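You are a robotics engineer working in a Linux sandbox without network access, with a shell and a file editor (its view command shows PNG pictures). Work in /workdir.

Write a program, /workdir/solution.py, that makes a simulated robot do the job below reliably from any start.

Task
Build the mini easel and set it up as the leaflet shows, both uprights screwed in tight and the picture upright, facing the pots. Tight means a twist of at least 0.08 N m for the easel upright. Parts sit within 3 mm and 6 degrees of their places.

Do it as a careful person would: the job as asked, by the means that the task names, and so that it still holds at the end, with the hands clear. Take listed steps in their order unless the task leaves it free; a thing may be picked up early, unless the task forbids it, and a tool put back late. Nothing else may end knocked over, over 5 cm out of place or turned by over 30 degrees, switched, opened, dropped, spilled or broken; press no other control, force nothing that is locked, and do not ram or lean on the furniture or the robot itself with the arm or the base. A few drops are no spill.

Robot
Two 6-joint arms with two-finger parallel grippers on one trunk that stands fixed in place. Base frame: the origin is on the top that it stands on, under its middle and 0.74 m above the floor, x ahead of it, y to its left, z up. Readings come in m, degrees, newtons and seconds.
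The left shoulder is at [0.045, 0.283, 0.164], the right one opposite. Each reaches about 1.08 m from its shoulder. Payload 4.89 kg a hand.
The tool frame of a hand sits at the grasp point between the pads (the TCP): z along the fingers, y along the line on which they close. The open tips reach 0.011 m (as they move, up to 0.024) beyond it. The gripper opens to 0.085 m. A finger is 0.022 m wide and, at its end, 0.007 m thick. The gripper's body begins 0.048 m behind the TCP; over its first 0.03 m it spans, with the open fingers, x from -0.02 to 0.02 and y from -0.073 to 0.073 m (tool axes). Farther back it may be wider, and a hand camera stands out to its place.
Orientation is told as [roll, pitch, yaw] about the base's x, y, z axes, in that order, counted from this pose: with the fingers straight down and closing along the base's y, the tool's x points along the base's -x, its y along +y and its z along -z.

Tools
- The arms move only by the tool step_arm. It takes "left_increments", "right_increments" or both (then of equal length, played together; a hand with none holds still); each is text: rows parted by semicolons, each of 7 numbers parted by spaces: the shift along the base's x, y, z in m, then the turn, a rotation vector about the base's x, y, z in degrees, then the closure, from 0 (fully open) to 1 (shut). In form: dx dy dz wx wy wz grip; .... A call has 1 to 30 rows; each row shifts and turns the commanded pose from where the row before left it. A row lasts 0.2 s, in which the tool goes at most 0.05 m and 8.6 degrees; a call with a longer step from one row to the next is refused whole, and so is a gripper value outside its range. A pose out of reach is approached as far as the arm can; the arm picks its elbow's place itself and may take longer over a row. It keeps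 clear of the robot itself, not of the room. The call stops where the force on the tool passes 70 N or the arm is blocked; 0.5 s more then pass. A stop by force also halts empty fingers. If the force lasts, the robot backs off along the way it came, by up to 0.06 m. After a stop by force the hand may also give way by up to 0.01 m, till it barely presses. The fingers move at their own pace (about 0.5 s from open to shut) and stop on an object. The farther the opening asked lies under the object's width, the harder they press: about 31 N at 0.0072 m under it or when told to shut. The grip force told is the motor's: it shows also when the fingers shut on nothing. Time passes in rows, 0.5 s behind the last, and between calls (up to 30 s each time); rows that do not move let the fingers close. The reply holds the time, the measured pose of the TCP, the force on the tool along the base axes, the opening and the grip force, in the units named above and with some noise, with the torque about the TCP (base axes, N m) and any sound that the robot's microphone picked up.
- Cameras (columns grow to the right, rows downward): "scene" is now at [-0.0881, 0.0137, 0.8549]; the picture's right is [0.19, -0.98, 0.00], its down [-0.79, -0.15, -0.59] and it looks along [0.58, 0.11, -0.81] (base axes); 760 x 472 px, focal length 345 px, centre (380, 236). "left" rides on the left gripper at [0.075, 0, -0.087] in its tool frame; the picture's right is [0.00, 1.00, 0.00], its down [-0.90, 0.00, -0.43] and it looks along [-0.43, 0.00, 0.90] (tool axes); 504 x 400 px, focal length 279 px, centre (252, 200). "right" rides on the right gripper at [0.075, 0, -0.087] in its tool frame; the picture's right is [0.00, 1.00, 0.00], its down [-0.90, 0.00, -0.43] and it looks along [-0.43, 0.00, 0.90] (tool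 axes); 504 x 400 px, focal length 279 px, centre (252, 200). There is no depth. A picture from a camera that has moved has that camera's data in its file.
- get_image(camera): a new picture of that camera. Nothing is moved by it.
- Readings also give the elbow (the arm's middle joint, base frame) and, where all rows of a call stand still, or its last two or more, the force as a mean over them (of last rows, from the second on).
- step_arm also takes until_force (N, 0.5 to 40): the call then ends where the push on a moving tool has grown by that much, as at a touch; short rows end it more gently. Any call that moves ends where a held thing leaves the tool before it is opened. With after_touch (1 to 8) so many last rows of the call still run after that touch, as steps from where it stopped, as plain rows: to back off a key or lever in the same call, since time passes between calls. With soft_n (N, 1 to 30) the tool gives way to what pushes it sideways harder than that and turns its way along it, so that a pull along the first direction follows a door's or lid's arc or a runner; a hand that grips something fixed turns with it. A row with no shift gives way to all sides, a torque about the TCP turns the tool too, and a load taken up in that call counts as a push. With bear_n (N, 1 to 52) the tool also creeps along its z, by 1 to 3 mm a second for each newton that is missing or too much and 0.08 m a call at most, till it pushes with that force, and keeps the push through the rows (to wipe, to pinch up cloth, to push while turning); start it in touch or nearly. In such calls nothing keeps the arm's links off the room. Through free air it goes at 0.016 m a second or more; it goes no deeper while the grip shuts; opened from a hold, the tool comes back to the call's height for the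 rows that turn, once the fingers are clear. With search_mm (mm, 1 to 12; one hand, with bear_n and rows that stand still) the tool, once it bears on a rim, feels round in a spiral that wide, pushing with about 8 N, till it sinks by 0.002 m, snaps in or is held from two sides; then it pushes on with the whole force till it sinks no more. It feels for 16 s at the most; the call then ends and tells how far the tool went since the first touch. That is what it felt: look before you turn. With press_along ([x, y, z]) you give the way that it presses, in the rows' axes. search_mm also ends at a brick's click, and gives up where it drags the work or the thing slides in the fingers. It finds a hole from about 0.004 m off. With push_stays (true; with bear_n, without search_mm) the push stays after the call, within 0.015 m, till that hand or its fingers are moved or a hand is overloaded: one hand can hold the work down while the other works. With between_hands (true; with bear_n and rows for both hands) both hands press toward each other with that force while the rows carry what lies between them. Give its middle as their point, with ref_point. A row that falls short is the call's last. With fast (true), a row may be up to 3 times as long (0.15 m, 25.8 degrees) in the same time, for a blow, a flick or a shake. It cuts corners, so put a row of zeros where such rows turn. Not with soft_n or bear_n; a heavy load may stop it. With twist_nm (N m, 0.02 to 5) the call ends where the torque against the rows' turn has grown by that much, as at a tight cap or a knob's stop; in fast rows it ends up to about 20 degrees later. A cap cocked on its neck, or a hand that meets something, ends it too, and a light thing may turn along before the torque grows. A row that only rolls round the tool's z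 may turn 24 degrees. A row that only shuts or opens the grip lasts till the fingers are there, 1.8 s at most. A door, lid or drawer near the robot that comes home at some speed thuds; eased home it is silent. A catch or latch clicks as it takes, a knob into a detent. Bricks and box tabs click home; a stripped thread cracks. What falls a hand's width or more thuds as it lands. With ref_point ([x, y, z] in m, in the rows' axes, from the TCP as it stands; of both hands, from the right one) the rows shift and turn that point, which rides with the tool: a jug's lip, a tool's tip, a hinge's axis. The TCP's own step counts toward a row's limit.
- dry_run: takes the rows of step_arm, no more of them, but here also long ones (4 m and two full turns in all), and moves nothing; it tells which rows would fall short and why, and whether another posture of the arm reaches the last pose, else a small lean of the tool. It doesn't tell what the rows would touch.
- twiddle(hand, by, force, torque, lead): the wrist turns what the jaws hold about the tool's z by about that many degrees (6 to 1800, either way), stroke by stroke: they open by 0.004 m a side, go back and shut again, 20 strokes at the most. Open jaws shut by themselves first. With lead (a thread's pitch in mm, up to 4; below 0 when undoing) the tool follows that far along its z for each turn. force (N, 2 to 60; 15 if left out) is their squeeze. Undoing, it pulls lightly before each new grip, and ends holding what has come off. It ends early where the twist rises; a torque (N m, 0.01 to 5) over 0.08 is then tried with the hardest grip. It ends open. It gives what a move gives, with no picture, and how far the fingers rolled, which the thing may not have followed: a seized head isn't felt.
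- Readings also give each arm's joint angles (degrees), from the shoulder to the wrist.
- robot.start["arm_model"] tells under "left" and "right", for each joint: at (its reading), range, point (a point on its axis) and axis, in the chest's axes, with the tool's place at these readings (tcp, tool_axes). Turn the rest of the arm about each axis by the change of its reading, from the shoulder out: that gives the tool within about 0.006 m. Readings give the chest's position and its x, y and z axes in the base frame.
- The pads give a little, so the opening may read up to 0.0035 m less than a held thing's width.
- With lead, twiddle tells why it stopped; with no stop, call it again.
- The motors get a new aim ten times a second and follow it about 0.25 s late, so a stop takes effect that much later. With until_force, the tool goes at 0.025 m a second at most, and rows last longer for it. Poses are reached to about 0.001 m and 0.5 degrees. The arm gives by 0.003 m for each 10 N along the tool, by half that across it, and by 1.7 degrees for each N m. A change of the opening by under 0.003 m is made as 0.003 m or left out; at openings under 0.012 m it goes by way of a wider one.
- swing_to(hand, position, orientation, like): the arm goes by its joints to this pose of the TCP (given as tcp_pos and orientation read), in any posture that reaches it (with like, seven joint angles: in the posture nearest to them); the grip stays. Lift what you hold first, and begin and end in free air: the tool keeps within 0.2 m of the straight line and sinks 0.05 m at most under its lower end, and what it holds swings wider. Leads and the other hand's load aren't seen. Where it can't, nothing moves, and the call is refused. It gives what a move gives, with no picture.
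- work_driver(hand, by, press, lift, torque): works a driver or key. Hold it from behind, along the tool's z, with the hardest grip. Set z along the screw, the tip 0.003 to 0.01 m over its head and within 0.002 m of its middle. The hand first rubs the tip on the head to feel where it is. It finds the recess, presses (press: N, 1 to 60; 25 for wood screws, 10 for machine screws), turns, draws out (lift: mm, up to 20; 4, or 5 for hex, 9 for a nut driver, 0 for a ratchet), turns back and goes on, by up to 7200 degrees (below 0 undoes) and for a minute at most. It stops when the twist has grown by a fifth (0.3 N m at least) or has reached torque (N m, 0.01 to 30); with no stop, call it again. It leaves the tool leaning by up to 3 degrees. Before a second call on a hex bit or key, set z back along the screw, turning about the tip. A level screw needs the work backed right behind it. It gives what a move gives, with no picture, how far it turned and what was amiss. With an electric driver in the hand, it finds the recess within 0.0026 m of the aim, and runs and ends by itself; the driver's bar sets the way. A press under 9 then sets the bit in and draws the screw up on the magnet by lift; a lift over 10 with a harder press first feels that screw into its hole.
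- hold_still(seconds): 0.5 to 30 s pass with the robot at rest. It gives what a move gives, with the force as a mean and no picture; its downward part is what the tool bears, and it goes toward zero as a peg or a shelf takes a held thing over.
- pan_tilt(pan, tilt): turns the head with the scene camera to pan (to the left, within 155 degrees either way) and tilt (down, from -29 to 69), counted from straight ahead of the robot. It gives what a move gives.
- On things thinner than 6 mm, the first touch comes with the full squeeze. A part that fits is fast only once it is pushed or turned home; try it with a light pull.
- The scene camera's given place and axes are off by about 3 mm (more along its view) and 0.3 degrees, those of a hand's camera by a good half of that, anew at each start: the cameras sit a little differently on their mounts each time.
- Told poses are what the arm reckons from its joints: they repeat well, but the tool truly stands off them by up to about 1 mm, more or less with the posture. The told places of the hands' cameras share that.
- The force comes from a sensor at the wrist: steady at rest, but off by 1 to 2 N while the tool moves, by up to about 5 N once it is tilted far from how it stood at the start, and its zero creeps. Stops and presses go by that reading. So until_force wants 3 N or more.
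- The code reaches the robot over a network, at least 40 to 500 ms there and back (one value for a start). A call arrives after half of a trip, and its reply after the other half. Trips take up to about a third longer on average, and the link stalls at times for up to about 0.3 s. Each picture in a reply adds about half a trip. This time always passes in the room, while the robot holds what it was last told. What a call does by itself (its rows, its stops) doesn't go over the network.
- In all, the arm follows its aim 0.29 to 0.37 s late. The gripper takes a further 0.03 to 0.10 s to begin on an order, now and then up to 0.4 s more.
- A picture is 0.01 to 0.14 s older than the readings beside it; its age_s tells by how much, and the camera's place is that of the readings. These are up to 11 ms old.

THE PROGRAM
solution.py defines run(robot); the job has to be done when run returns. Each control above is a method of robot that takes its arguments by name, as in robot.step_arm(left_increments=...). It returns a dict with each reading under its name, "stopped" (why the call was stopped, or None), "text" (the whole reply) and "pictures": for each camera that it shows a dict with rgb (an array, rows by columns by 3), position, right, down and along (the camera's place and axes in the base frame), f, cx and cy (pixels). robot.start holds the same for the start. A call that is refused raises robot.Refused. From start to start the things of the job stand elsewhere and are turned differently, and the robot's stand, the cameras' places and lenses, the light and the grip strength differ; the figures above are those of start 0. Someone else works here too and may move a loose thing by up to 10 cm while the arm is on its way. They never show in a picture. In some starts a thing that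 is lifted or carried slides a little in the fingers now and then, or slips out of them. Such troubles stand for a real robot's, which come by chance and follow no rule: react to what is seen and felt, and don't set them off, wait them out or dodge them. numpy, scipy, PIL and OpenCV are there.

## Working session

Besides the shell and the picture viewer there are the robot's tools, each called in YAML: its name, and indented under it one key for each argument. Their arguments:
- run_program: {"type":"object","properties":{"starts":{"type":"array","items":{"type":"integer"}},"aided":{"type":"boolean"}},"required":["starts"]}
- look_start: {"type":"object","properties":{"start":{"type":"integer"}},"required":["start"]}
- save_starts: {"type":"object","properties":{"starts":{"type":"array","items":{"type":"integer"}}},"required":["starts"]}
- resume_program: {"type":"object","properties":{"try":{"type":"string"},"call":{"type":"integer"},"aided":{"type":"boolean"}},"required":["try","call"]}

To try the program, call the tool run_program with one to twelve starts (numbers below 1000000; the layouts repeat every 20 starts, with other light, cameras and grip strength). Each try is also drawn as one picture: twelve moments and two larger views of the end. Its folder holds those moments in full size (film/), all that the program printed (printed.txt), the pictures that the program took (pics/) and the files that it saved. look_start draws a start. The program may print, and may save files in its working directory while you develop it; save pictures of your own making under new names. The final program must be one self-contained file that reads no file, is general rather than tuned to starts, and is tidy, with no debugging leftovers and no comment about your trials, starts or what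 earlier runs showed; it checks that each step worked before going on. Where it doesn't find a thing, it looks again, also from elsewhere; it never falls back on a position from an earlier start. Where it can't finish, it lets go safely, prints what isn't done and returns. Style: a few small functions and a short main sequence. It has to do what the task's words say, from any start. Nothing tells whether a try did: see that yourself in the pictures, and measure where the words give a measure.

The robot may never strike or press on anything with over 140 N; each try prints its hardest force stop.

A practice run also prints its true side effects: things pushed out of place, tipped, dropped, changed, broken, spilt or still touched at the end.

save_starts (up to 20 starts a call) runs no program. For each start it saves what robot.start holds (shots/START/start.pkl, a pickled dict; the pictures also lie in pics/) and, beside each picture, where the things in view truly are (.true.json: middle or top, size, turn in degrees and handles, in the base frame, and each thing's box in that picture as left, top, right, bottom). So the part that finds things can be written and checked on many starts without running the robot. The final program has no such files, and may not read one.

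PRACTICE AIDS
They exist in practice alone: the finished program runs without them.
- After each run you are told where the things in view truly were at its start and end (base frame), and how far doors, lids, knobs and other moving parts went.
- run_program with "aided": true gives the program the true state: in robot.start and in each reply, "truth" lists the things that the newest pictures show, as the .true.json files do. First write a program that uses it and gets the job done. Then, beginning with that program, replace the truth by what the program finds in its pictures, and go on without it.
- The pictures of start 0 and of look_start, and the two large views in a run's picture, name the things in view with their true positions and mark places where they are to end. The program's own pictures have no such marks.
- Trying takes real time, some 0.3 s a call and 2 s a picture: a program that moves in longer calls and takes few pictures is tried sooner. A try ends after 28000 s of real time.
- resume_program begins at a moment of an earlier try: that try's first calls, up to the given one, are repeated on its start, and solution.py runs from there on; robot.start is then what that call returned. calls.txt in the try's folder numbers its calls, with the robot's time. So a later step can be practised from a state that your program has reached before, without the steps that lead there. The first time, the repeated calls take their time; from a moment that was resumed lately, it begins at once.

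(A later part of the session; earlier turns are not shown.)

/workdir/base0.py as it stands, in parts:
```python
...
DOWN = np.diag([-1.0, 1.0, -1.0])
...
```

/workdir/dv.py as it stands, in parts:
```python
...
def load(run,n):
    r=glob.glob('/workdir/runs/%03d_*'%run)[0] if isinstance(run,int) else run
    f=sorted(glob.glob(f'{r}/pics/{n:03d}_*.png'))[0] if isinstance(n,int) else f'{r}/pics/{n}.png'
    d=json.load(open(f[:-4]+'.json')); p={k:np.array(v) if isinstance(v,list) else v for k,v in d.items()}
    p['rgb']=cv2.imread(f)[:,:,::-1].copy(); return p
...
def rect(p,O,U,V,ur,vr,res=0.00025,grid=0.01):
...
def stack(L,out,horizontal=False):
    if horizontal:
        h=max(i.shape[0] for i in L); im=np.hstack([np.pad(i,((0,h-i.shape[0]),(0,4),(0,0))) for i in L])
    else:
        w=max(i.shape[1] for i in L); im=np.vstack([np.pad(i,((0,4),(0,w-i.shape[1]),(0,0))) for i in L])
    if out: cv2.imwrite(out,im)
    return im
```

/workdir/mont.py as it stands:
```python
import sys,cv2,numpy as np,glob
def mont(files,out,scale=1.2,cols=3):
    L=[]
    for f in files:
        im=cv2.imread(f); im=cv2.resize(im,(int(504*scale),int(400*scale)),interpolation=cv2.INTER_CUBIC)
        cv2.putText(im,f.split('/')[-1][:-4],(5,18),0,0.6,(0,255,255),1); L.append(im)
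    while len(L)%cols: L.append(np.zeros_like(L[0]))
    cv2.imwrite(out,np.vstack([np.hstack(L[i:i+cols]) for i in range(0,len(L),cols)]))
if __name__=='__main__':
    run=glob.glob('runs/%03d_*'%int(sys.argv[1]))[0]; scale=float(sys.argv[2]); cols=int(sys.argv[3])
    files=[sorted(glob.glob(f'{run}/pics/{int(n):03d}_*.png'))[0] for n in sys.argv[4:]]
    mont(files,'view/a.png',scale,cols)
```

View /workdir/view/a.png

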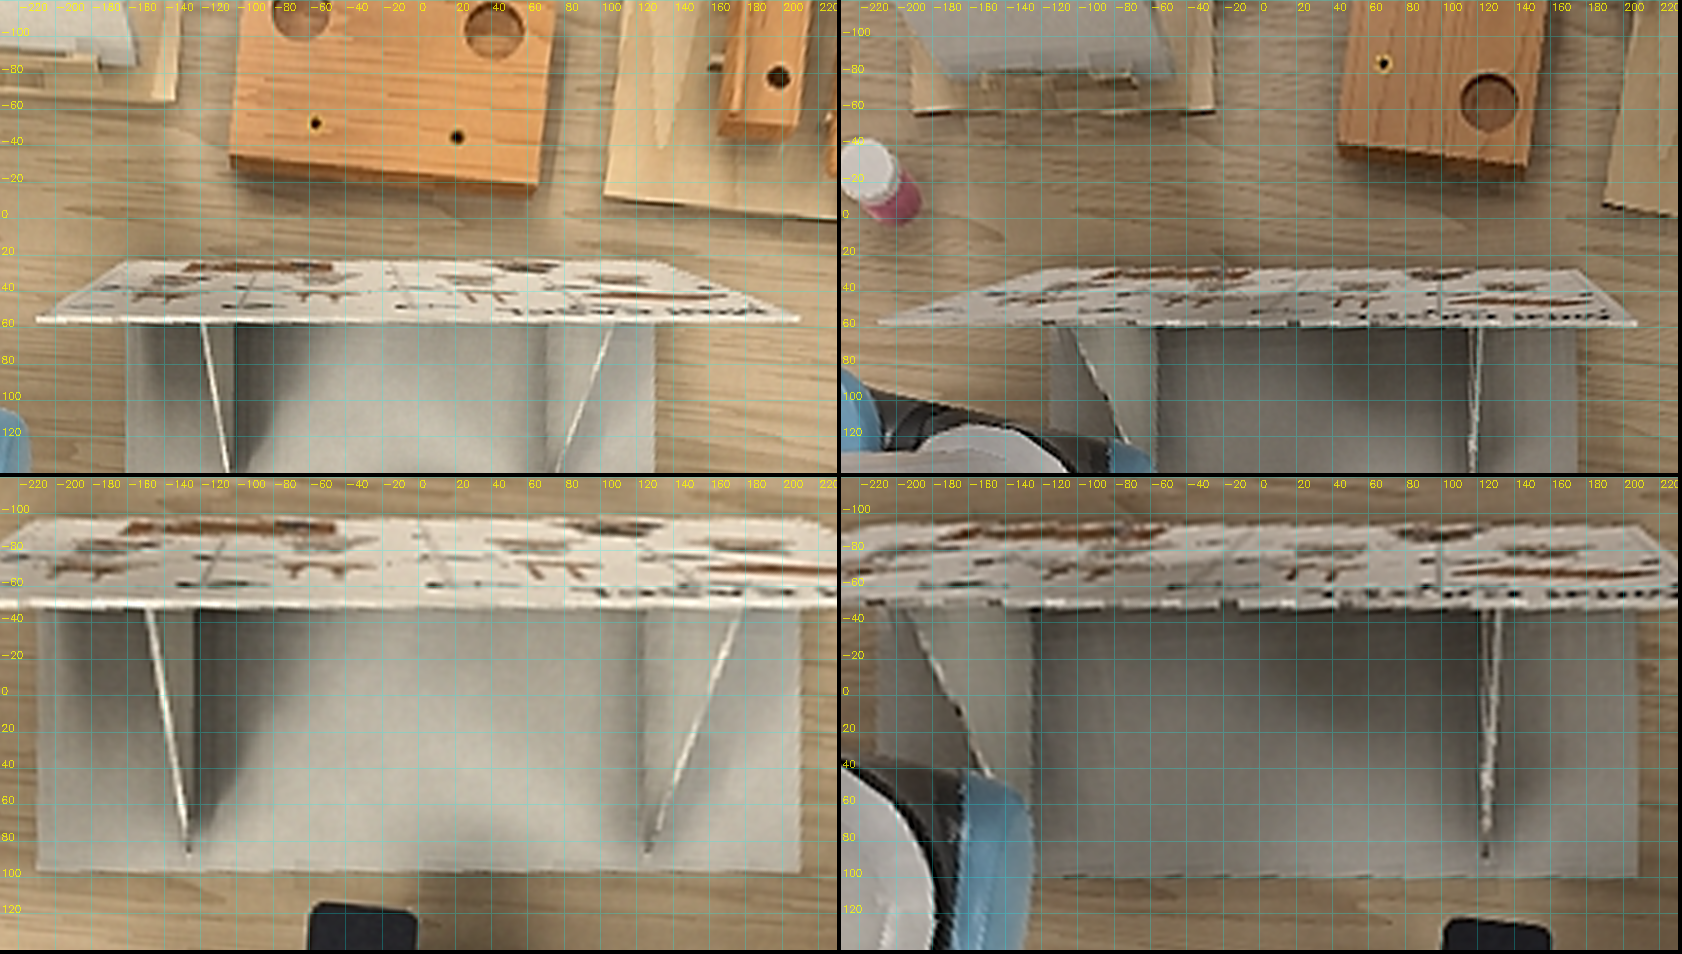

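run_program:
  starts: [4]

```text
start 4: the program ran to its end; ended at 36 s after 25 calls; force stops 0; side effects: none; picture: runs/005_start4/film.png
truly, at the start (base frame, m): easel base middle [0.444, 0.006, 0.013], turned 90.0 degrees; spacer collar middle [0.652, -0.008, 0.012], turned -45.0 degrees; spacer collar middle [0.621, -0.107, 0.012], turned 179.0 degrees; canvas ledge middle [0.515, -0.277, 0.035], turned -180.0 degrees; posy study canvas middle [0.444, 0.294, 0.074], turned 92.0 degrees; canvas clamp middle [0.695, 0.411, 0.011], turned 105.0 degrees; arched crest rail middle [0.587, 0.296, 0.037], turned -178.0 degrees; rinsing beaker middle [0.515, 0.368, 0.037], turned -117.0 degrees; paint tub middle [0.635, 0.128, 0.023], turned 67.0 degrees; easel upright middle [0.516, -0.391, 0.025], turned 90.0 degrees; easel upright middle [0.516, -0.343, 0.025], turned 90.0 degrees; canvas rest board middle [0.552, 0.298, 0.013], turned 92.0 degrees; upright rest board middle [0.515, -0.29, 0.013], turned 90.0 degrees; mini easel leaflet middle [0.213, -0.017, 0.133], turned 96.0 degrees
truly, at the end (base frame, m): easel base middle [0.444, 0.006, 0.013], turned 90.0 degrees; spacer collar middle [0.652, -0.008, 0.012], turned -45.0 degrees; spacer collar middle [0.621, -0.107, 0.012], turned 179.0 degrees; canvas ledge middle [0.515, -0.277, 0.035], turned -180.0 degrees; posy study canvas middle [0.444, 0.294, 0.074], turned 92.0 degrees; canvas clamp middle [0.695, 0.411, 0.011], turned 105.0 degrees; arched crest rail middle [0.587, 0.296, 0.037], turned -178.0 degrees; rinsing beaker middle [0.515, 0.368, 0.037], turned -117.0 degrees; paint tub middle [0.635, 0.128, 0.023], turned 67.0 degrees; easel upright middle [0.516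, -0.391, 0.025], turned 90.0 degrees; easel upright middle [0.516, -0.343, 0.025], turned 90.0 degrees; canvas rest board middle [0.552, 0.298, 0.013], turned 92.0 degrees
0 0.0851 0.1 24.6
0.2 0.0681 0.1 26.0
0.4 0.0513 0.1 27.3
0.5 0.0421 0.1 28.6
0.6 0.034 0.1 29.9
0.7 0.0253 0.0 31.7
0.8 0.0173 0.2 33.0
0.9 0.008 0.0 34.3
1 0.0 17.0 35.6
time: 35.6
left_tcp_pos: [0.5999, 0.0999, 0.2999]
left_orientation: [0.0, -0.2, 0.3]
left_wrist_force: [-0.4, -0.2, -0.2]
left_mean force: [-0.39, -0.03, -0.05]
left_moment: [0.01, -0.04, 0.01]
left_opening: 0.0
left_gripper_force: 17.0
left_joint angles: [18.4, 16.6, 0.0, 77.7, 94.5, 90.1, 18.6]
left_elbow: [0.173, 0.375, 0.571]
right_tcp_pos: [0.6002, -0.1498, 0.53]
right_orientation: [0.7, 88.7, -89.3]
right_wrist_force: [2.1, -2.2, -1.8]
right_mean force: [1.97, -2.19, -1.88]
right_moment: [0.33, 0.01, 0.24]
right_opening: 0.0851
right_gripper_force: 0.0
right_joint angles: [-11.3, 17.1, 0.0, 63.3, -2.7, 11.4, 6.7]
right_elbow: [0.1843, -0.4381, 0.5699]
left joints allow a turn about the tool's z of: [190.0, -150.0]
chest position: [0.0, 0.0001, 0.164]
chest axes: [[1.0, 0.0, 0.0], [0.0, 1.0, 0.0], [0.0, 0.0, 1.0]]
head pan, tilt: [2.6, 53.4]
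```

```bash
cd /workdir && ls runs/005_start4/pics | grep png | tr '\n' ' '; python3 mont.py 5 1.2 3 $(ls runs/005_start4/pics | grep png | grep -v ^000 | grep -v scene | cut -c1-3 | head -8)
```

```text
000_left.png 000_right.png 000_scene.png 006_right.png 007_left.png 010_right.png 012_right.png 013_left.png 016_right.png 018_right.png 019_scene.png 
```

View /workdir/view/a.png

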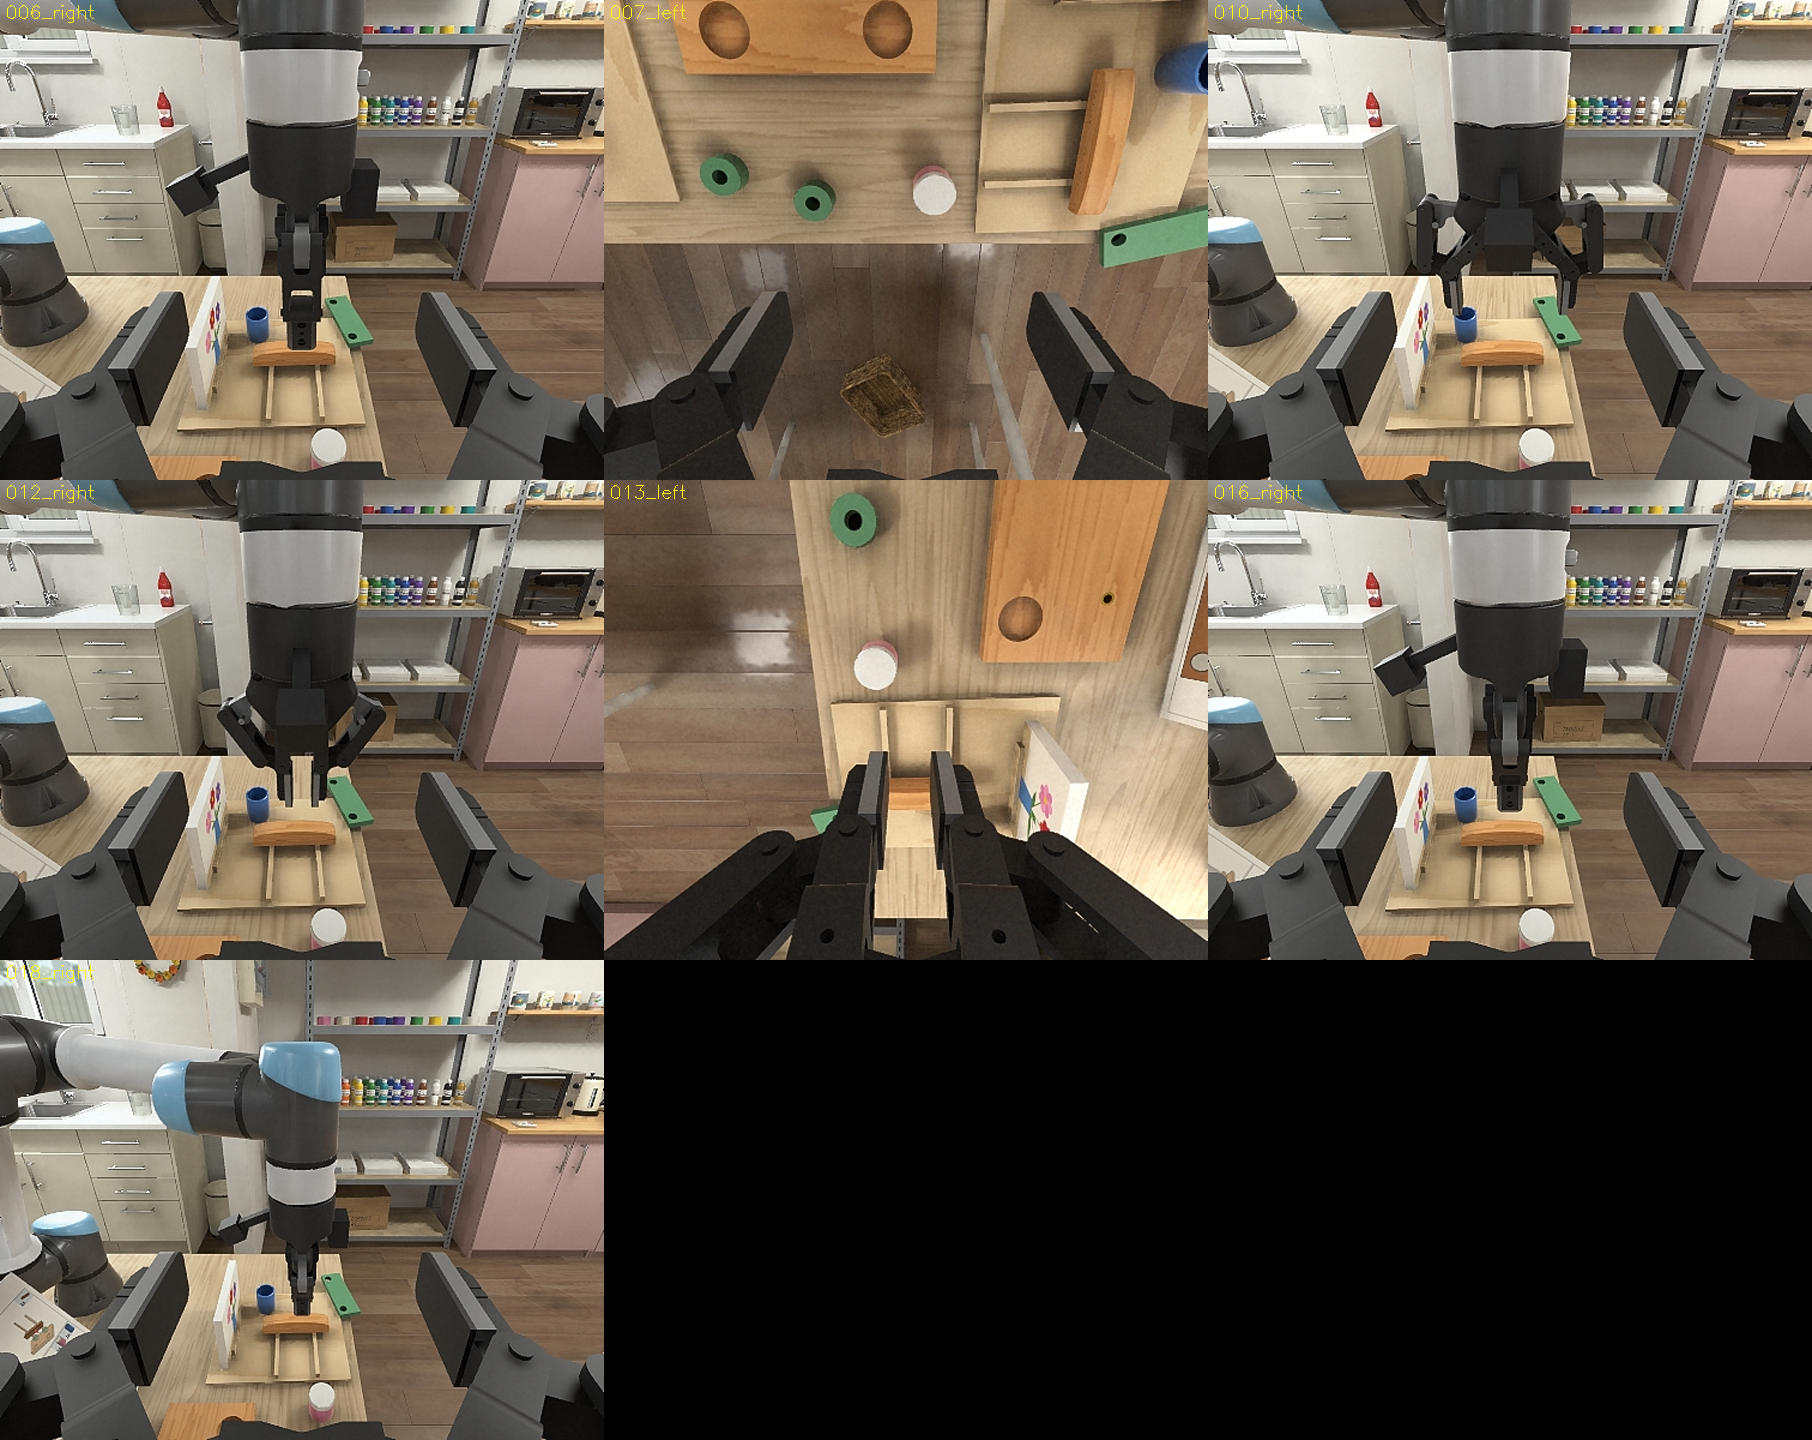

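```bash
cd /workdir && python3 -c "
from dv import *
X,Y,Z=np.eye(3)
O=[0.5999,0.0999,0.2999]
L=[rect(load(5,16),O,-X,-Z,(-0.08,0.11),(-0.22,0.04),0.0004,0.02),rect(load(5,10),O,X,-Z,(-0.09,0.09),(-0.22,0.04),0.0004,0.02),rect(load(5,12),O,X,-Z,(-0.09,0.09),(-0.22,0.04),0.0004,0.02)]
im=stack(L,None,True)
im=(255*(im/255.)**0.55).astype(np.uint8)
cv2.imwrite('view/a.png',im)
"
```

```text
(no output)
```

View /workdir/view/a.png

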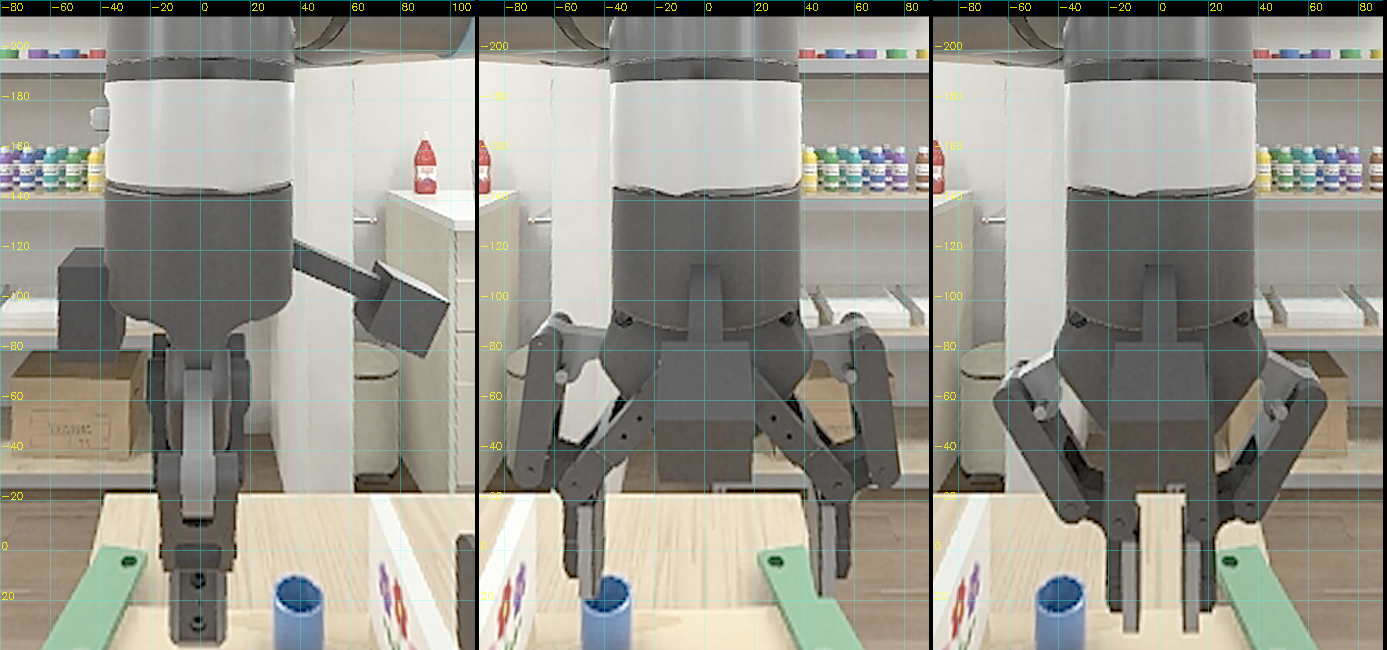

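```bash
cd /workdir && cat > kin.py <<'EOF'
import numpy as np
X,Y,Z=np.eye(3)
def unit(v): return np.asarray(v,float)/np.linalg.norm(v)
def links(s,p,z):
    """s=+1 left,-1 right. returns dict of link points"""
    B=np.array([0.06,s*0.42,0.164]); w3=p-0.242*z
    d=(w3-B)[:2]; r=np.hypot(*d)
    az=np.arctan2(d[1],d[0])+s*np.arcsin(0.134/r)
    e=np.array([np.cos(az),np.sin(az),0]); n=-s*np.cross(Z,e)
    a=unit(s*np.cross(n,z))
    w2=w3-0.1*a; w1=w2-0.127*n
    u,h=(w1-B)@e,(w1-B)[2]; D=np.hypot(u,h)
    lift=np.arctan2(u,h)-np.arccos((0.425**2+D*D-0.392**2)/(2*0.425*D))
    el=B+0.425*(np.sin(lift)*e+np.cos(lift)*Z)+0.007*n
    elbow=np.pi-np.arccos((0.425**2+0.392**2-D*D)/(2*0.425*0.392))
    return dict(pan=-s*np.degrees(az),lift=np.degrees(lift),elbow=np.degrees(elbow),w2ang=np.degrees(np.arccos(z@n)),el=el,w1=w1,w2=w2,w3=w3,a=a,n=n,e=e)
if __name__=='__main__':
    from base0 import *
    np.set_printoptions(precision=4,suppress=True)
    for s,p,o,q in [(-1,[0.5491,-0.1424,0.3005],[-0.5,60.4,0],[11.5,45.2,0.0,38.5,23.8,80.4,5.7]),(-1,[0.6002,-0.1498,0.53],[0.7,88.7,-89.3],[-11.3,17.1,0.0,63.3,-2.7,11.4,6.7]),(1,[0.5999,0.0999,0.2999],[0,-0.2,0.3],[18.4,16.6,0.0,77.7,94.5,90.1,18.6]),(1,[0.5599,0.0998,0.0806],[0,-30,90],[29.8,31.7,0.0,90.4,106.5,115.7,123.2])]:
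        R=Rot.from_euler('xyz',o,degrees=True).as_matrix()@DOWN
        L=links(s,np.array(p),R[:,2]); a=L['a']
        q7=np.degrees(np.arctan2(np.cross(-a,R[:,0])@R[:,2],-a@R[:,0]))
        print(q,'\n  ',[round(float(L[k]),1) for k in ('pan','lift','elbow','w2ang')],q7,L['el'],a)
EOF
python3 kin.py
```

```text
[11.5, 45.2, 0.0, 38.5, 23.8, 80.4, 5.7] 
   [11.5, 45.2, 38.5, 80.5] 5.7550123165238665 [ 0.3541 -0.3527  0.4634] [ 0.4907  0.1003 -0.8655]
[-11.3, 17.1, 0.0, 63.3, -2.7, 11.4, 6.7] 
   [-11.3, 17.3, 63.2, 11.4] 6.433641393270344 [ 0.185  -0.4379  0.5699] [ 0.1123 -0.0225 -0.9934]
[18.4, 16.6, 0.0, 77.7, 94.5, 90.1, 18.6] 
   [18.4, 16.6, 77.7, 90.1] -18.661272136530624 [0.1732 0.3751 0.5712] [ 0.9491 -0.315   0.0033]
[29.8, 31.7, 0.0, 90.4, 106.5, 115.7, 123.2] 
   [29.8, 31.9, 90.1, 115.7] -123.51617747538377 [0.2511 0.3023 0.525 ] [ 0.8337 -0.4782 -0.2761]
```

```bash
cd /workdir && cat > base1.py <<'EOF'
import numpy as np, cv2, json, pickle
from scipy.spatial.transform import Rotation as Rot
np.set_printoptions(precision=4,suppress=True)
X,Y,Z=np.eye(3)
DOWN = np.diag([-1.0, 1.0, -1.0])
def unit(v): return np.asarray(v,float)/np.linalg.norm(v)
def rot(a, deg): return Rot.from_rotvec(unit(a)*np.radians(deg)).as_matrix()
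def axes(z,x): z=unit(z); x=unit(x-np.dot(x,z)*z); return np.column_stack([x,np.cross(z,x),z])
def wrist_axis(s,p,z):
    d=(p-0.242*z)[:2]-[0.06,s*0.42]
    az=np.arctan2(d[1],d[0])+s*np.arcsin(0.134/np.hypot(*d))
    n=-s*np.cross(Z,[np.cos(az),np.sin(az),0]); return unit(s*np.cross(n,z))
def spin(s,p,R):
    a=wrist_axis(s,p,R[:,2]); return np.degrees(np.arctan2(np.cross(-a,R[:,0])@R[:,2],-a@R[:,0]))
class Arm:
    def __init__(s, robot, side):
        s.r, s.side = robot, side; s.s=1 if side=='left' else -1
        s.take(robot.start); s.sync(); s.grip=0.0 if robot.start[side+'_gripper_force']<5 else 1.0
        if s.grip==0: s.grip=float(np.clip(1-s.open/0.085,0,1))
    def take(s, rep):
        s.rep = rep
        s.mp = np.array(rep[s.side+'_tcp_pos'])
        s.mR = Rot.from_euler('xyz', rep[s.side+'_orientation'], degrees=True).as_matrix() @ DOWN
        s.f = np.array(rep[s.side+'_wrist_force']); s.open = rep[s.side+'_opening']
        return rep
    def sync(s): s.p,s.R=s.mp.copy(),s.mR.copy()
    def rows(s, rows, **kw):
        txt = '; '.join(' '.join('%.6f' % v for v in r) for r in rows)
        rep=s.take(s.r.step_arm(**{s.side+'_increments': txt}, **kw))
        for r in rows: s.p=s.p+r[:3]; s.R=Rot.from_rotvec(r[3:6],degrees=True).as_matrix()@s.R
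        if rep['stopped'] or 'bear_n' in kw or 'soft_n' in kw: s.sync()
        return rep
    def go(s, p=None, R=None, step=0.04, dstep=7.5, **kw):
        p = s.p if p is None else np.array(p, float); R = s.R if R is None else R
        q0,q1=spin(s.s,s.p,s.R),spin(s.s,p,R); z0,z1=s.R[:,2],R[:,2]
        n=1
        while True:
            P=[];
            for t in np.linspace(0,1,n+1):
                pp=s.p+(p-s.p)*t; z=unit(z0+(z1-z0)*t)
                P.append((pp,axes(z,rot(z,q0+(q1-q0)*t)@-wrist_axis(s.s,pp,z))))
            rows=[list(b[0]-a[0])+list(Rot.from_matrix(b[1]@a[1].T).as_rotvec(degrees=True))+[s.grip] for a,b in zip(P,P[1:])]
            k=max(max(np.linalg.norm(r[:3])/step,np.linalg.norm(r[3:6])/dstep) for r in rows)
            if k<=1: break
            n=int(np.ceil(n*k))
        for i in range(0,n,30):
            rep = s.rows(rows[i:i+30], **kw)
            if rep['stopped']: print('STOPPED', rep['stopped']); break
        return rep
    def width(s, w):
        s.grip = float(np.clip(1-w/0.085,0,1))
        return s.rows([[0,0,0,0,0,0,s.grip]])
    def still(s,n=3,**kw): return s.rows([[0,0,0,0,0,0,s.grip]]*n,**kw)
    def show(s,tag=''):
        r=s.rep; print(tag,s.side,'t',r['time'],'p',s.mp,'cmd',s.p,'o',r[s.side+'_orientation'],'F',s.f,'M',r[s.side+'_moment'],'open',s.open,r[s.side+'_gripper_force'])
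        extra=[l for l in r['text'].split('\n') if not l.startswith(('time','left_','right_','chest','head pan','left joints','right joints'))]
        if extra: print('     ',' | '.join(extra))
    def pic(s): return s.r.get_image(camera=s.side)
def things(rep,name): return [t for t in rep['truth'] if name in t['name']]
EOF
cat base1.py > solution.py; cat >> solution.py <<'EOF'
def run(robot):
    L = Arm(robot,'left'); R = Arm(robot,'right')
    rod=sorted(things(robot.start,'easel upright'),key=lambda t:-t['centre'][1])[0]; base=things(robot.start,'easel base')[0]
    c=np.array(rod['centre']); Rr=rot(Z,rod['yaw']-90)@DOWN
    R.go(c+[0,0,0.1],Rr); R.show('above'); R.still(); R.show('still'); R.width(0.036)
    R.go(c+[0,0,0.012]); R.show('down'); R.width(0); R.show('closed'); R.pic()
    R.go(c+[0,0,0.15]); R.show('up'); R.pic()
    mid=np.array([0.58,-0.08,0.25]); a=unit([0,-1,-1])
    Rh=axes([0,1,-1],-a)
    R.go(mid-0.012*Rh[:,2]+[0,0,0],Rh); R.still(); R.show('offer')
    top=mid-a*0.1145
    Lh=axes(a,-X)
    L.go(top-a*0.06,Lh); L.width(0.04); L.pic(); R.pic()
    L.go(top+a*0.010); L.still(); L.show('around'); L.pic(); R.pic()
    L.width(0); L.still(); L.show('closed'); R.take(L.rep); R.show()
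    R.width(0.04); R.go(R.p-0.08*R.R[:,2]); L.still(); L.show('handed'); L.pic(); R.pic()
    R.go([0.58,-0.3,0.3],DOWN)
    Rb=rot(Z,base['yaw']); hole=np.array(base['centre'])+Rb@[-0.055,0.045,0.013]
    L.go(hole+[0,0,0.219+0.04],DOWN); L.go(hole+[0,0,0.219+0.005]); L.still(); L.show('over'); L.pic()
    L.go(hole+[0,0,0.219-0.012],until_force=4); L.show('touch'); L.pic()
EOF
```

```text
(no output)
```

run_program:
  starts: [4]
  aided: true

```text
start 4: the program ran to its end; ended at 43 s after 32 calls; force stops 0; side effects: te upright1 is still touched; picture: runs/006_start4/film.png
truly, at the start (base frame, m): easel base middle [0.444, 0.006, 0.013], turned 90.0 degrees; spacer collar middle [0.652, -0.008, 0.012], turned -45.0 degrees; spacer collar middle [0.621, -0.107, 0.012], turned 179.0 degrees; canvas ledge middle [0.515, -0.277, 0.035], turned -180.0 degrees; posy study canvas middle [0.444, 0.294, 0.074], turned 92.0 degrees; canvas clamp middle [0.695, 0.411, 0.011], turned 105.0 degrees; arched crest rail middle [0.587, 0.296, 0.037], turned -178.0 degrees; rinsing beaker middle [0.515, 0.368, 0.037], turned -117.0 degrees; paint tub middle [0.635, 0.128, 0.023], turned 67.0 degrees; easel upright middle [0.516, -0.391, 0.025], turned 90.0 degrees; easel upright middle [0.516, -0.343, 0.025], turned 90.0 degrees; canvas rest board middle [0.552, 0.298, 0.013], turned 92.0 degrees; upright rest board middle [0.515, -0.29, 0.013], turned 90.0 degrees; mini easel leaflet middle [0.213, -0.017, 0.133], turned 96.0 degrees
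truly, at the end (base frame, m): easel base middle [0.444, 0.006, 0.013], turned 90.0 degrees; spacer collar middle [0.652, -0.008, 0.012], turned -45.0 degrees; spacer collar middle [0.621, -0.107, 0.012], turned 179.0 degrees; canvas ledge middle [0.515, -0.277, 0.035], turned 180.0 degrees; posy study canvas middle [0.444, 0.294, 0.074], turned 92.0 degrees; canvas clamp middle [0.695, 0.411, 0.011], turned 105.0 degrees; arched crest rail middle [0.587, 0.296, 0.037], turned -178.0 degrees; rinsing beaker middle [0.515, 0.368, 0.037], turned -117.0 degrees; paint tub middle [0.635, 0.128, 0.023], turned 67.0 degrees; easel upright middle [0.515, -0.391, 0.025], turned 90.0 degrees; easel upright middle [0.399, -0.049, 0.139], turned 8.0 degrees; mini easel leaflet middle [0.213, -0.017, 0.133], turned 96.0 degrees; upright rest board middle [0.515, -0.29, 0.013], turned 90.0 degrees; canvas rest board middle [0.552, 0.298, 0.013], turned 92.0 degrees
above right t 2.5 p [ 0.5155 -0.3417  0.1254] cmd [ 0.516 -0.343  0.125] o [-0.1, 0.1, 0.0] F [ 0.8 -0.2 -0.9] M [0.02, 0.12, 0.0] open 0.0851 0.0
still right t 4.0 p [ 0.5157 -0.3416  0.1254] cmd [ 0.516 -0.343  0.125] o [-0.2, 0.0, 0.0] F [ 0.6 -0.2 -0.8] M [0.04, 0.09, 0.01] open 0.0851 0.2
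down right t 7.0 p [ 0.5162 -0.3426  0.0374] cmd [ 0.516 -0.343  0.037] o [-0.2, 0.1, 0.0] F [-0.1 -0.5  0. ] M [0.07, -0.01, -0.01] open 0.0363 0.1
closed right t 8.4 p [ 0.5161 -0.3429  0.0372] cmd [ 0.516 -0.343  0.037] o [-0.3, 0.1, 0.0] F [ 0.1 -1.7  0.3] M [-0.02, 0.01, -0.01] open 0.0156 21.8
up right t 10.4 p [ 0.5162 -0.3426  0.1755] cmd [ 0.516 -0.343  0.175] o [-0.2, 0.1, 0.0] F [ 0.   0.3 -0.9] M [-0.06, 0.0, -0.01] open 0.0156 21.8
offer right t 16.1 p [ 0.5804 -0.0879  0.259 ] cmd [ 0.58   -0.0885  0.2585] o [-0.2, 45.2, -90.2] F [ 0.8 -1.8 -1.4] M [0.32, 0.11, 0.05] open 0.0156 22.0
around left t 23.7 p [ 0.5798 -0.0053  0.3233] cmd [ 0.58   -0.0061  0.3239] o [-45.1, 0.1, 0.0] F [0.5 1.5 0.7] M [-0.08, 0.05, -0.01] open 0.04 0.1
closed left t 27.3 p [ 0.5798 -0.0052  0.3235] cmd [ 0.58   -0.0061  0.3239] o [-45.2, 0.1, 0.0] F [0.5 1.5 1.2] M [-0.18, 0.06, 0.0] open 0.0161 21.8
 right t 27.3 p [ 0.5804 -0.0879  0.2588] cmd [ 0.58   -0.0885  0.2585] o [-0.2, 45.1, -90.2] F [ 0.9 -1.9 -2.6] M [0.35, 0.1, -0.01] open 0.0156 22.1
handed left t 31.7 p [ 0.5798 -0.0053  0.3232] cmd [ 0.58   -0.0061  0.3239] o [-45.1, 0.1, 0.0] F [0.3 1.3 0.2] M [-0.08, 0.02, 0.01] open 0.0161 21.7
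over left t 41.1 p [ 0.3989 -0.0483  0.2496] cmd [ 0.399 -0.049  0.25 ] o [-0.3, -0.1, 0.2] F [-0.4 -0.2  0.3] M [0.02, -0.03, 0.02] open 0.0161 22.3
STOPPED stopped in row 1 (left hand): the force on the tool changed by as much as was asked; the commanded pose now lies on the row's line, as far along as the tool got
touch left t 42.9 p [ 0.3984 -0.049   0.2421] cmd [ 0.3984 -0.049   0.2421] o [-0.3, -0.2, 0.2] F [-0.1 -2.2  1. ] M [-0.04, -0.04, 0.0] open 0.0161 21.9
      stopped in row 1 (left hand): the force on the tool changed by as much as was asked; the commanded pose now lies on the row's line, as far along as the tool got
```

```bash
cd /workdir && cat > m.sh <<'EOF'
#!/bin/bash
# m.sh run scale cols [from] [count]
r=$(printf "%03d" $1); python3 mont.py $1 $2 $3 $(ls runs/${r}_*/pics | grep png | grep -v ^000 | cut -c1-3 | tail -n +${4:-1} | head -${5:-12})
EOF
chmod +x m.sh; ./m.sh 6 0.9 4; cat runs/006_start4/calls.txt | tail -5
```

```text
28 39.5 s step_arm
29 41.1 s step_arm
30 41.3 s get_image
31 42.9 s step_arm
32 43.1 s get_image
```

View /workdir/view/a.png

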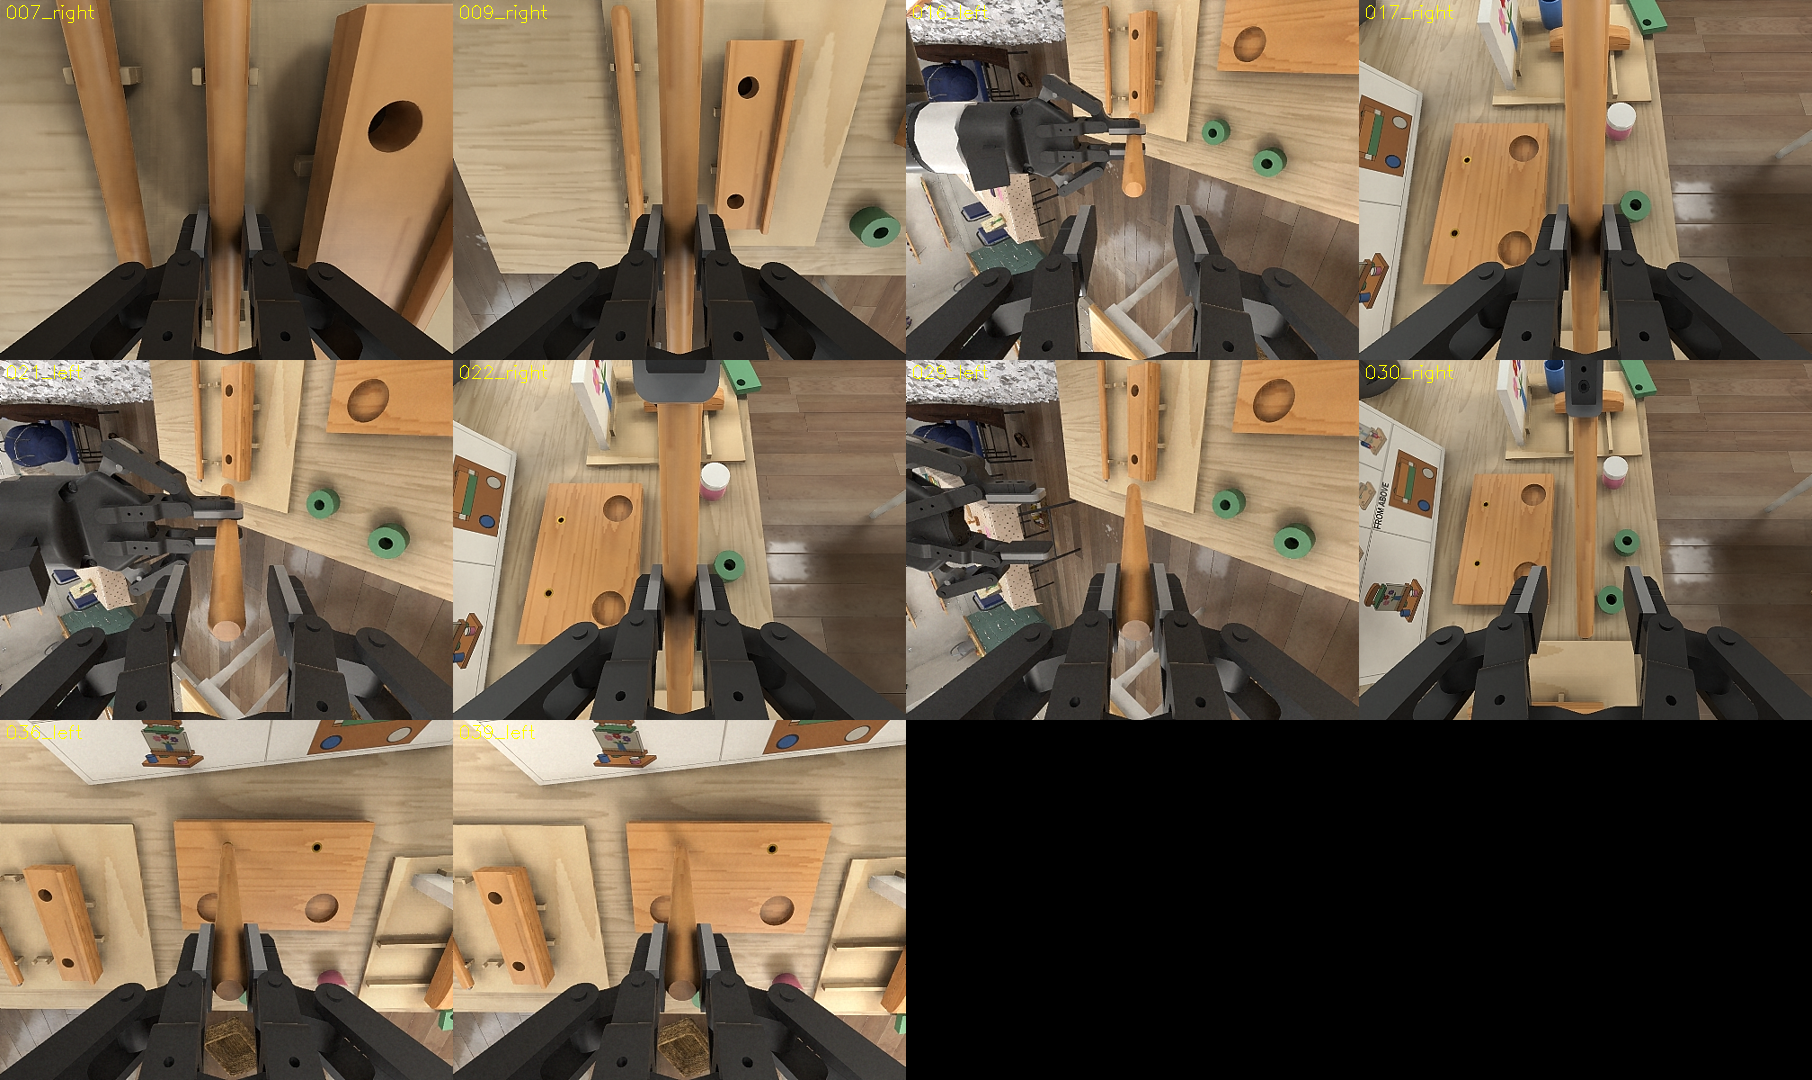

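```bash
cd /workdir && cat base1.py > solution.py; cat >> solution.py <<'EOF'
def run(robot):
    robot.start=robot.hold_still(seconds=0.5)
    L = Arm(robot,'left'); R = Arm(robot,'right')
    L.show('start')
    R.go([0.50,-0.2,0.2],rot(Z,-50)@DOWN)
    R.go([0.46,-0.12,0.075],rot(Z,-50)@rot(Y,55)@DOWN); R.pic()
    L.still(4,bear_n=4); L.show('bear'); print(things(R.pic(),'easel upright'))
    for i in range(6):
        rep=L.take(robot.twiddle(hand='left',by=360,lead=1.25,torque=0.12)); L.sync(); L.show('tw'); print(things(R.pic(),'easel upright'))
    L.pic()
EOF
```

```text
(no output)
```

resume_program:
  try: "runs/006_start4"
  call: 32
  aided: true

```text
start 4: the program ran to its end; ended at 190 s after 19 calls; force stops 0; side effects: none; picture: runs/007_start4/film.png
truly, at the start (base frame, m): easel base middle [0.444, 0.006, 0.013], turned 90.0 degrees; spacer collar middle [0.652, -0.008, 0.012], turned -45.0 degrees; spacer collar middle [0.621, -0.107, 0.012], turned 179.0 degrees; canvas ledge middle [0.515, -0.277, 0.035], turned -180.0 degrees; posy study canvas middle [0.444, 0.294, 0.074], turned 92.0 degrees; canvas clamp middle [0.695, 0.411, 0.011], turned 105.0 degrees; arched crest rail middle [0.587, 0.296, 0.037], turned -178.0 degrees; rinsing beaker middle [0.515, 0.368, 0.037], turned -117.0 degrees; paint tub middle [0.635, 0.128, 0.023], turned 67.0 degrees; easel upright middle [0.516, -0.391, 0.025], turned 90.0 degrees; easel upright middle [0.516, -0.343, 0.025], turned 90.0 degrees; canvas rest board middle [0.552, 0.298, 0.013], turned 92.0 degrees; upright rest board middle [0.515, -0.29, 0.013], turned 90.0 degrees; mini easel leaflet middle [0.213, -0.017, 0.133], turned 96.0 degrees
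truly, at the end (base frame, m): easel base middle [0.443, 0.006, 0.013], turned 90.0 degrees; spacer collar middle [0.652, -0.008, 0.012], turned -45.0 degrees; spacer collar middle [0.621, -0.107, 0.012], turned 179.0 degrees; canvas ledge middle [0.515, -0.277, 0.035], turned 180.0 degrees; posy study canvas middle [0.444, 0.294, 0.074], turned 92.0 degrees; canvas clamp middle [0.695, 0.411, 0.011], turned 105.0 degrees; arched crest rail middle [0.587, 0.296, 0.037], turned -178.0 degrees; rinsing beaker middle [0.515, 0.368, 0.037], turned -117.0 degrees; paint tub middle [0.635, 0.128, 0.023], turned 67.0 degrees; easel upright middle [0.515, -0.391, 0.025], turned 90.0 degrees; easel upright middle [0.397, -0.049, 0.134], turned 8.0 degrees; upright rest board middle [0.515, -0.29, 0.013], turned 90.0 degrees; mini easel leaflet middle [0.213, -0.017, 0.133], turned 96.0 degrees; canvas rest board middle [0.552, 0.298, 0.013], turned 92.0 degrees
 [-0.04, 0.05, 0.03] open 0.0248 0.0
      fingers rolled: 360.0 | strokes: 3
[{'name': 'easel upright', 'centre': [0.515, -0.391, 0.025], 'size': [0.016, 0.016, 0.229], 'yaw': 90.0, 'tilt': 90, 'foot_top_z': [0.016, 0.034]}, {'name': 'easel upright', 'centre': [0.398, -0.049, 0.136], 'size': [0.016, 0.016, 0.229], 'yaw': 9.0, 'tilt': 0, 'foot_top_z': [0.022, 0.251]}]
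tw left t 129.1 p [ 0.3978 -0.0487  0.2374] cmd [ 0.3978 -0.0487  0.2374] o [-0.1, -0.4, -179.5] F [-0.2 -0.3  0.6] M [0.05, -0.02, 0.02] open 0.0248 0.1
      fingers rolled: 360.0 | strokes: 3
[{'name': 'easel upright', 'centre': [0.515, -0.391, 0.025], 'size': [0.016, 0.016, 0.229], 'yaw': 90.0, 'tilt': 90, 'foot_top_z': [0.016, 0.034]}, {'name': 'easel upright', 'centre': [0.398, -0.048, 0.135], 'size': [0.016, 0.016, 0.229], 'yaw': 9.0, 'tilt': 0, 'foot_top_z': [0.02, 0.249]}]
tw left t 164.6 p [ 0.3976 -0.0489  0.2357] cmd [ 0.3976 -0.0489  0.2357] o [-0.3, 0.1, -118.1] F [ 0.1 -0.6  0.3] M [0.07, 0.02, 0.02] open 0.0248 0.1
      fingers rolled: 305.0 | strokes: 4 | stopped: the twist at the wrist rose to the torque asked for
[{'name': 'easel upright', 'centre': [0.515, -0.391, 0.025], 'size': [0.016, 0.016, 0.229], 'yaw': 90.0, 'tilt': 90, 'foot_top_z': [0.016, 0.034]}, {'name': 'easel upright', 'centre': [0.397, -0.049, 0.134], 'size': [0.016, 0.016, 0.229], 'yaw': 14.0, 'tilt': 0, 'foot_top_z': [0.019, 0.248]}]
tw left t 177.4 p [ 0.3973 -0.049   0.2358] cmd [ 0.3973 -0.049   0.2358] o [0.0, 0.1, -132.6] F [ 0.3 -0.4 -0.2] M [0.05, 0.03, 0.01] open 0.0248 0.1
      fingers rolled: 0.0 | strokes: 2 | stopped: the twist at the wrist rose to the torque asked for
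[{'name': 'easel upright', 'centre': [0.515, -0.391, 0.025], 'size': [0.016, 0.016, 0.229], 'yaw': 90.0, 'tilt': 90, 'foot_top_z': [0.016, 0.034]}, {'name': 'easel upright', 'centre': [0.397, -0.049, 0.134], 'size': [0.016, 0.016, 0.229], 'yaw': 12.0, 'tilt': 0, 'foot_top_z': [0.019, 0.248]}]
tw left t 189.3 p [ 0.3973 -0.0489  0.2359] cmd [ 0.3973 -0.0489  0.2359] o [0.0, 0.1, -136.4] F [ 0.2 -0.4  0.2] M [0.05, 0.05, 0.0] open 0.0248 0.2
      fingers rolled: 0.0 | strokes: 2 | stopped: the twist at the wrist rose to the torque asked for
[{'name': 'easel upright', 'centre': [0.515, -0.391, 0.025], 'size': [0.016, 0.016, 0.229], 'yaw': 90.0, 'tilt': 90, 'foot_top_z': [0.016, 0.034]}, {'name': 'easel upright', 'centre': [0.397, -0.049, 0.134], 'size': [0.016, 0.016, 0.229], 'yaw': 8.0, 'tilt': 0, 'foot_top_z': [0.019, 0.248]}]
```

```bash
cd /workdir && cut -c1-250 runs/007_start4/printed.txt | grep -v "^\[{" | head -12; ./m.sh 7 0.9 4 1 8; cat runs/007_start4/calls.txt | tail -21
```

```text
start left t 44.5 p [ 0.3984 -0.0489  0.2425] cmd [ 0.3984 -0.0489  0.2425] o [-0.3, -0.1, 0.2] F [-0.6 -2.3  0.9] M [-0.01, -0.05, 0.0] open 0.0161 22.2
bear left t 51.5 p [ 0.3983 -0.0488  0.2425] cmd [ 0.3983 -0.0488  0.2425] o [-0.3, -0.1, 0.2] F [-0.7 -3.8  3. ] M [0.02, -0.03, 0.0] open 0.0156 21.2
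tw left t 72.0 p [ 0.399  -0.0492  0.2409] cmd [ 0.399  -0.0492  0.2409] o [0.0, -0.1, -179.8] F [-0.3 -0.3  0.2] M [0.04, -0.04, 0.02] open 0.0248 0.1
      fingers rolled: 360.0 | strokes: 3
tw left t 101.0 p [ 0.3988 -0.0489  0.2393] cmd [ 0.3988 -0.0489  0.2393] o [0.1, -0.4, -179.7] F [0.2 0.2 0.1] M [-0.04, 0.05, 0.03] open 0.0248 0.0
      fingers rolled: 360.0 | strokes: 3
tw left t 129.1 p [ 0.3978 -0.0487  0.2374] cmd [ 0.3978 -0.0487  0.2374] o [-0.1, -0.4, -179.5] F [-0.2 -0.3  0.6] M [0.05, -0.02, 0.02] open 0.0248 0.1
      fingers rolled: 360.0 | strokes: 3
tw left t 164.6 p [ 0.3976 -0.0489  0.2357] cmd [ 0.3976 -0.0489  0.2357] o [-0.3, 0.1, -118.1] F [ 0.1 -0.6  0.3] M [0.07, 0.02, 0.02] open 0.0248 0.1
      fingers rolled: 305.0 | strokes: 4 | stopped: the twist at the wrist rose to the torque asked for
tw left t 177.4 p [ 0.3973 -0.049   0.2358] cmd [ 0.3973 -0.049   0.2358] o [0.0, 0.1, -132.6] F [ 0.3 -0.4 -0.2] M [0.05, 0.03, 0.01] open 0.0248 0.1
      fingers rolled: 0.0 | strokes: 2 | stopped: the twist at the wrist rose to the torque asked for
31 42.9 s step_arm
32 43.1 s get_image
33 44.5 s hold_still
34 46.9 s step_arm
35 49.4 s step_arm
36 49.6 s get_image
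37 51.5 s step_arm
38 51.7 s get_image
39 72.0 s twiddle
40 72.3 s get_image
41 101.0 s twiddle
42 101.2 s get_image
43 129.1 s twiddle
44 129.3 s get_image
45 164.6 s twiddle
46 164.8 s get_image
47 177.4 s twiddle
48 177.6 s get_image
49 189.3 s twiddle
50 189.5 s get_image
51 189.9 s get_image
```

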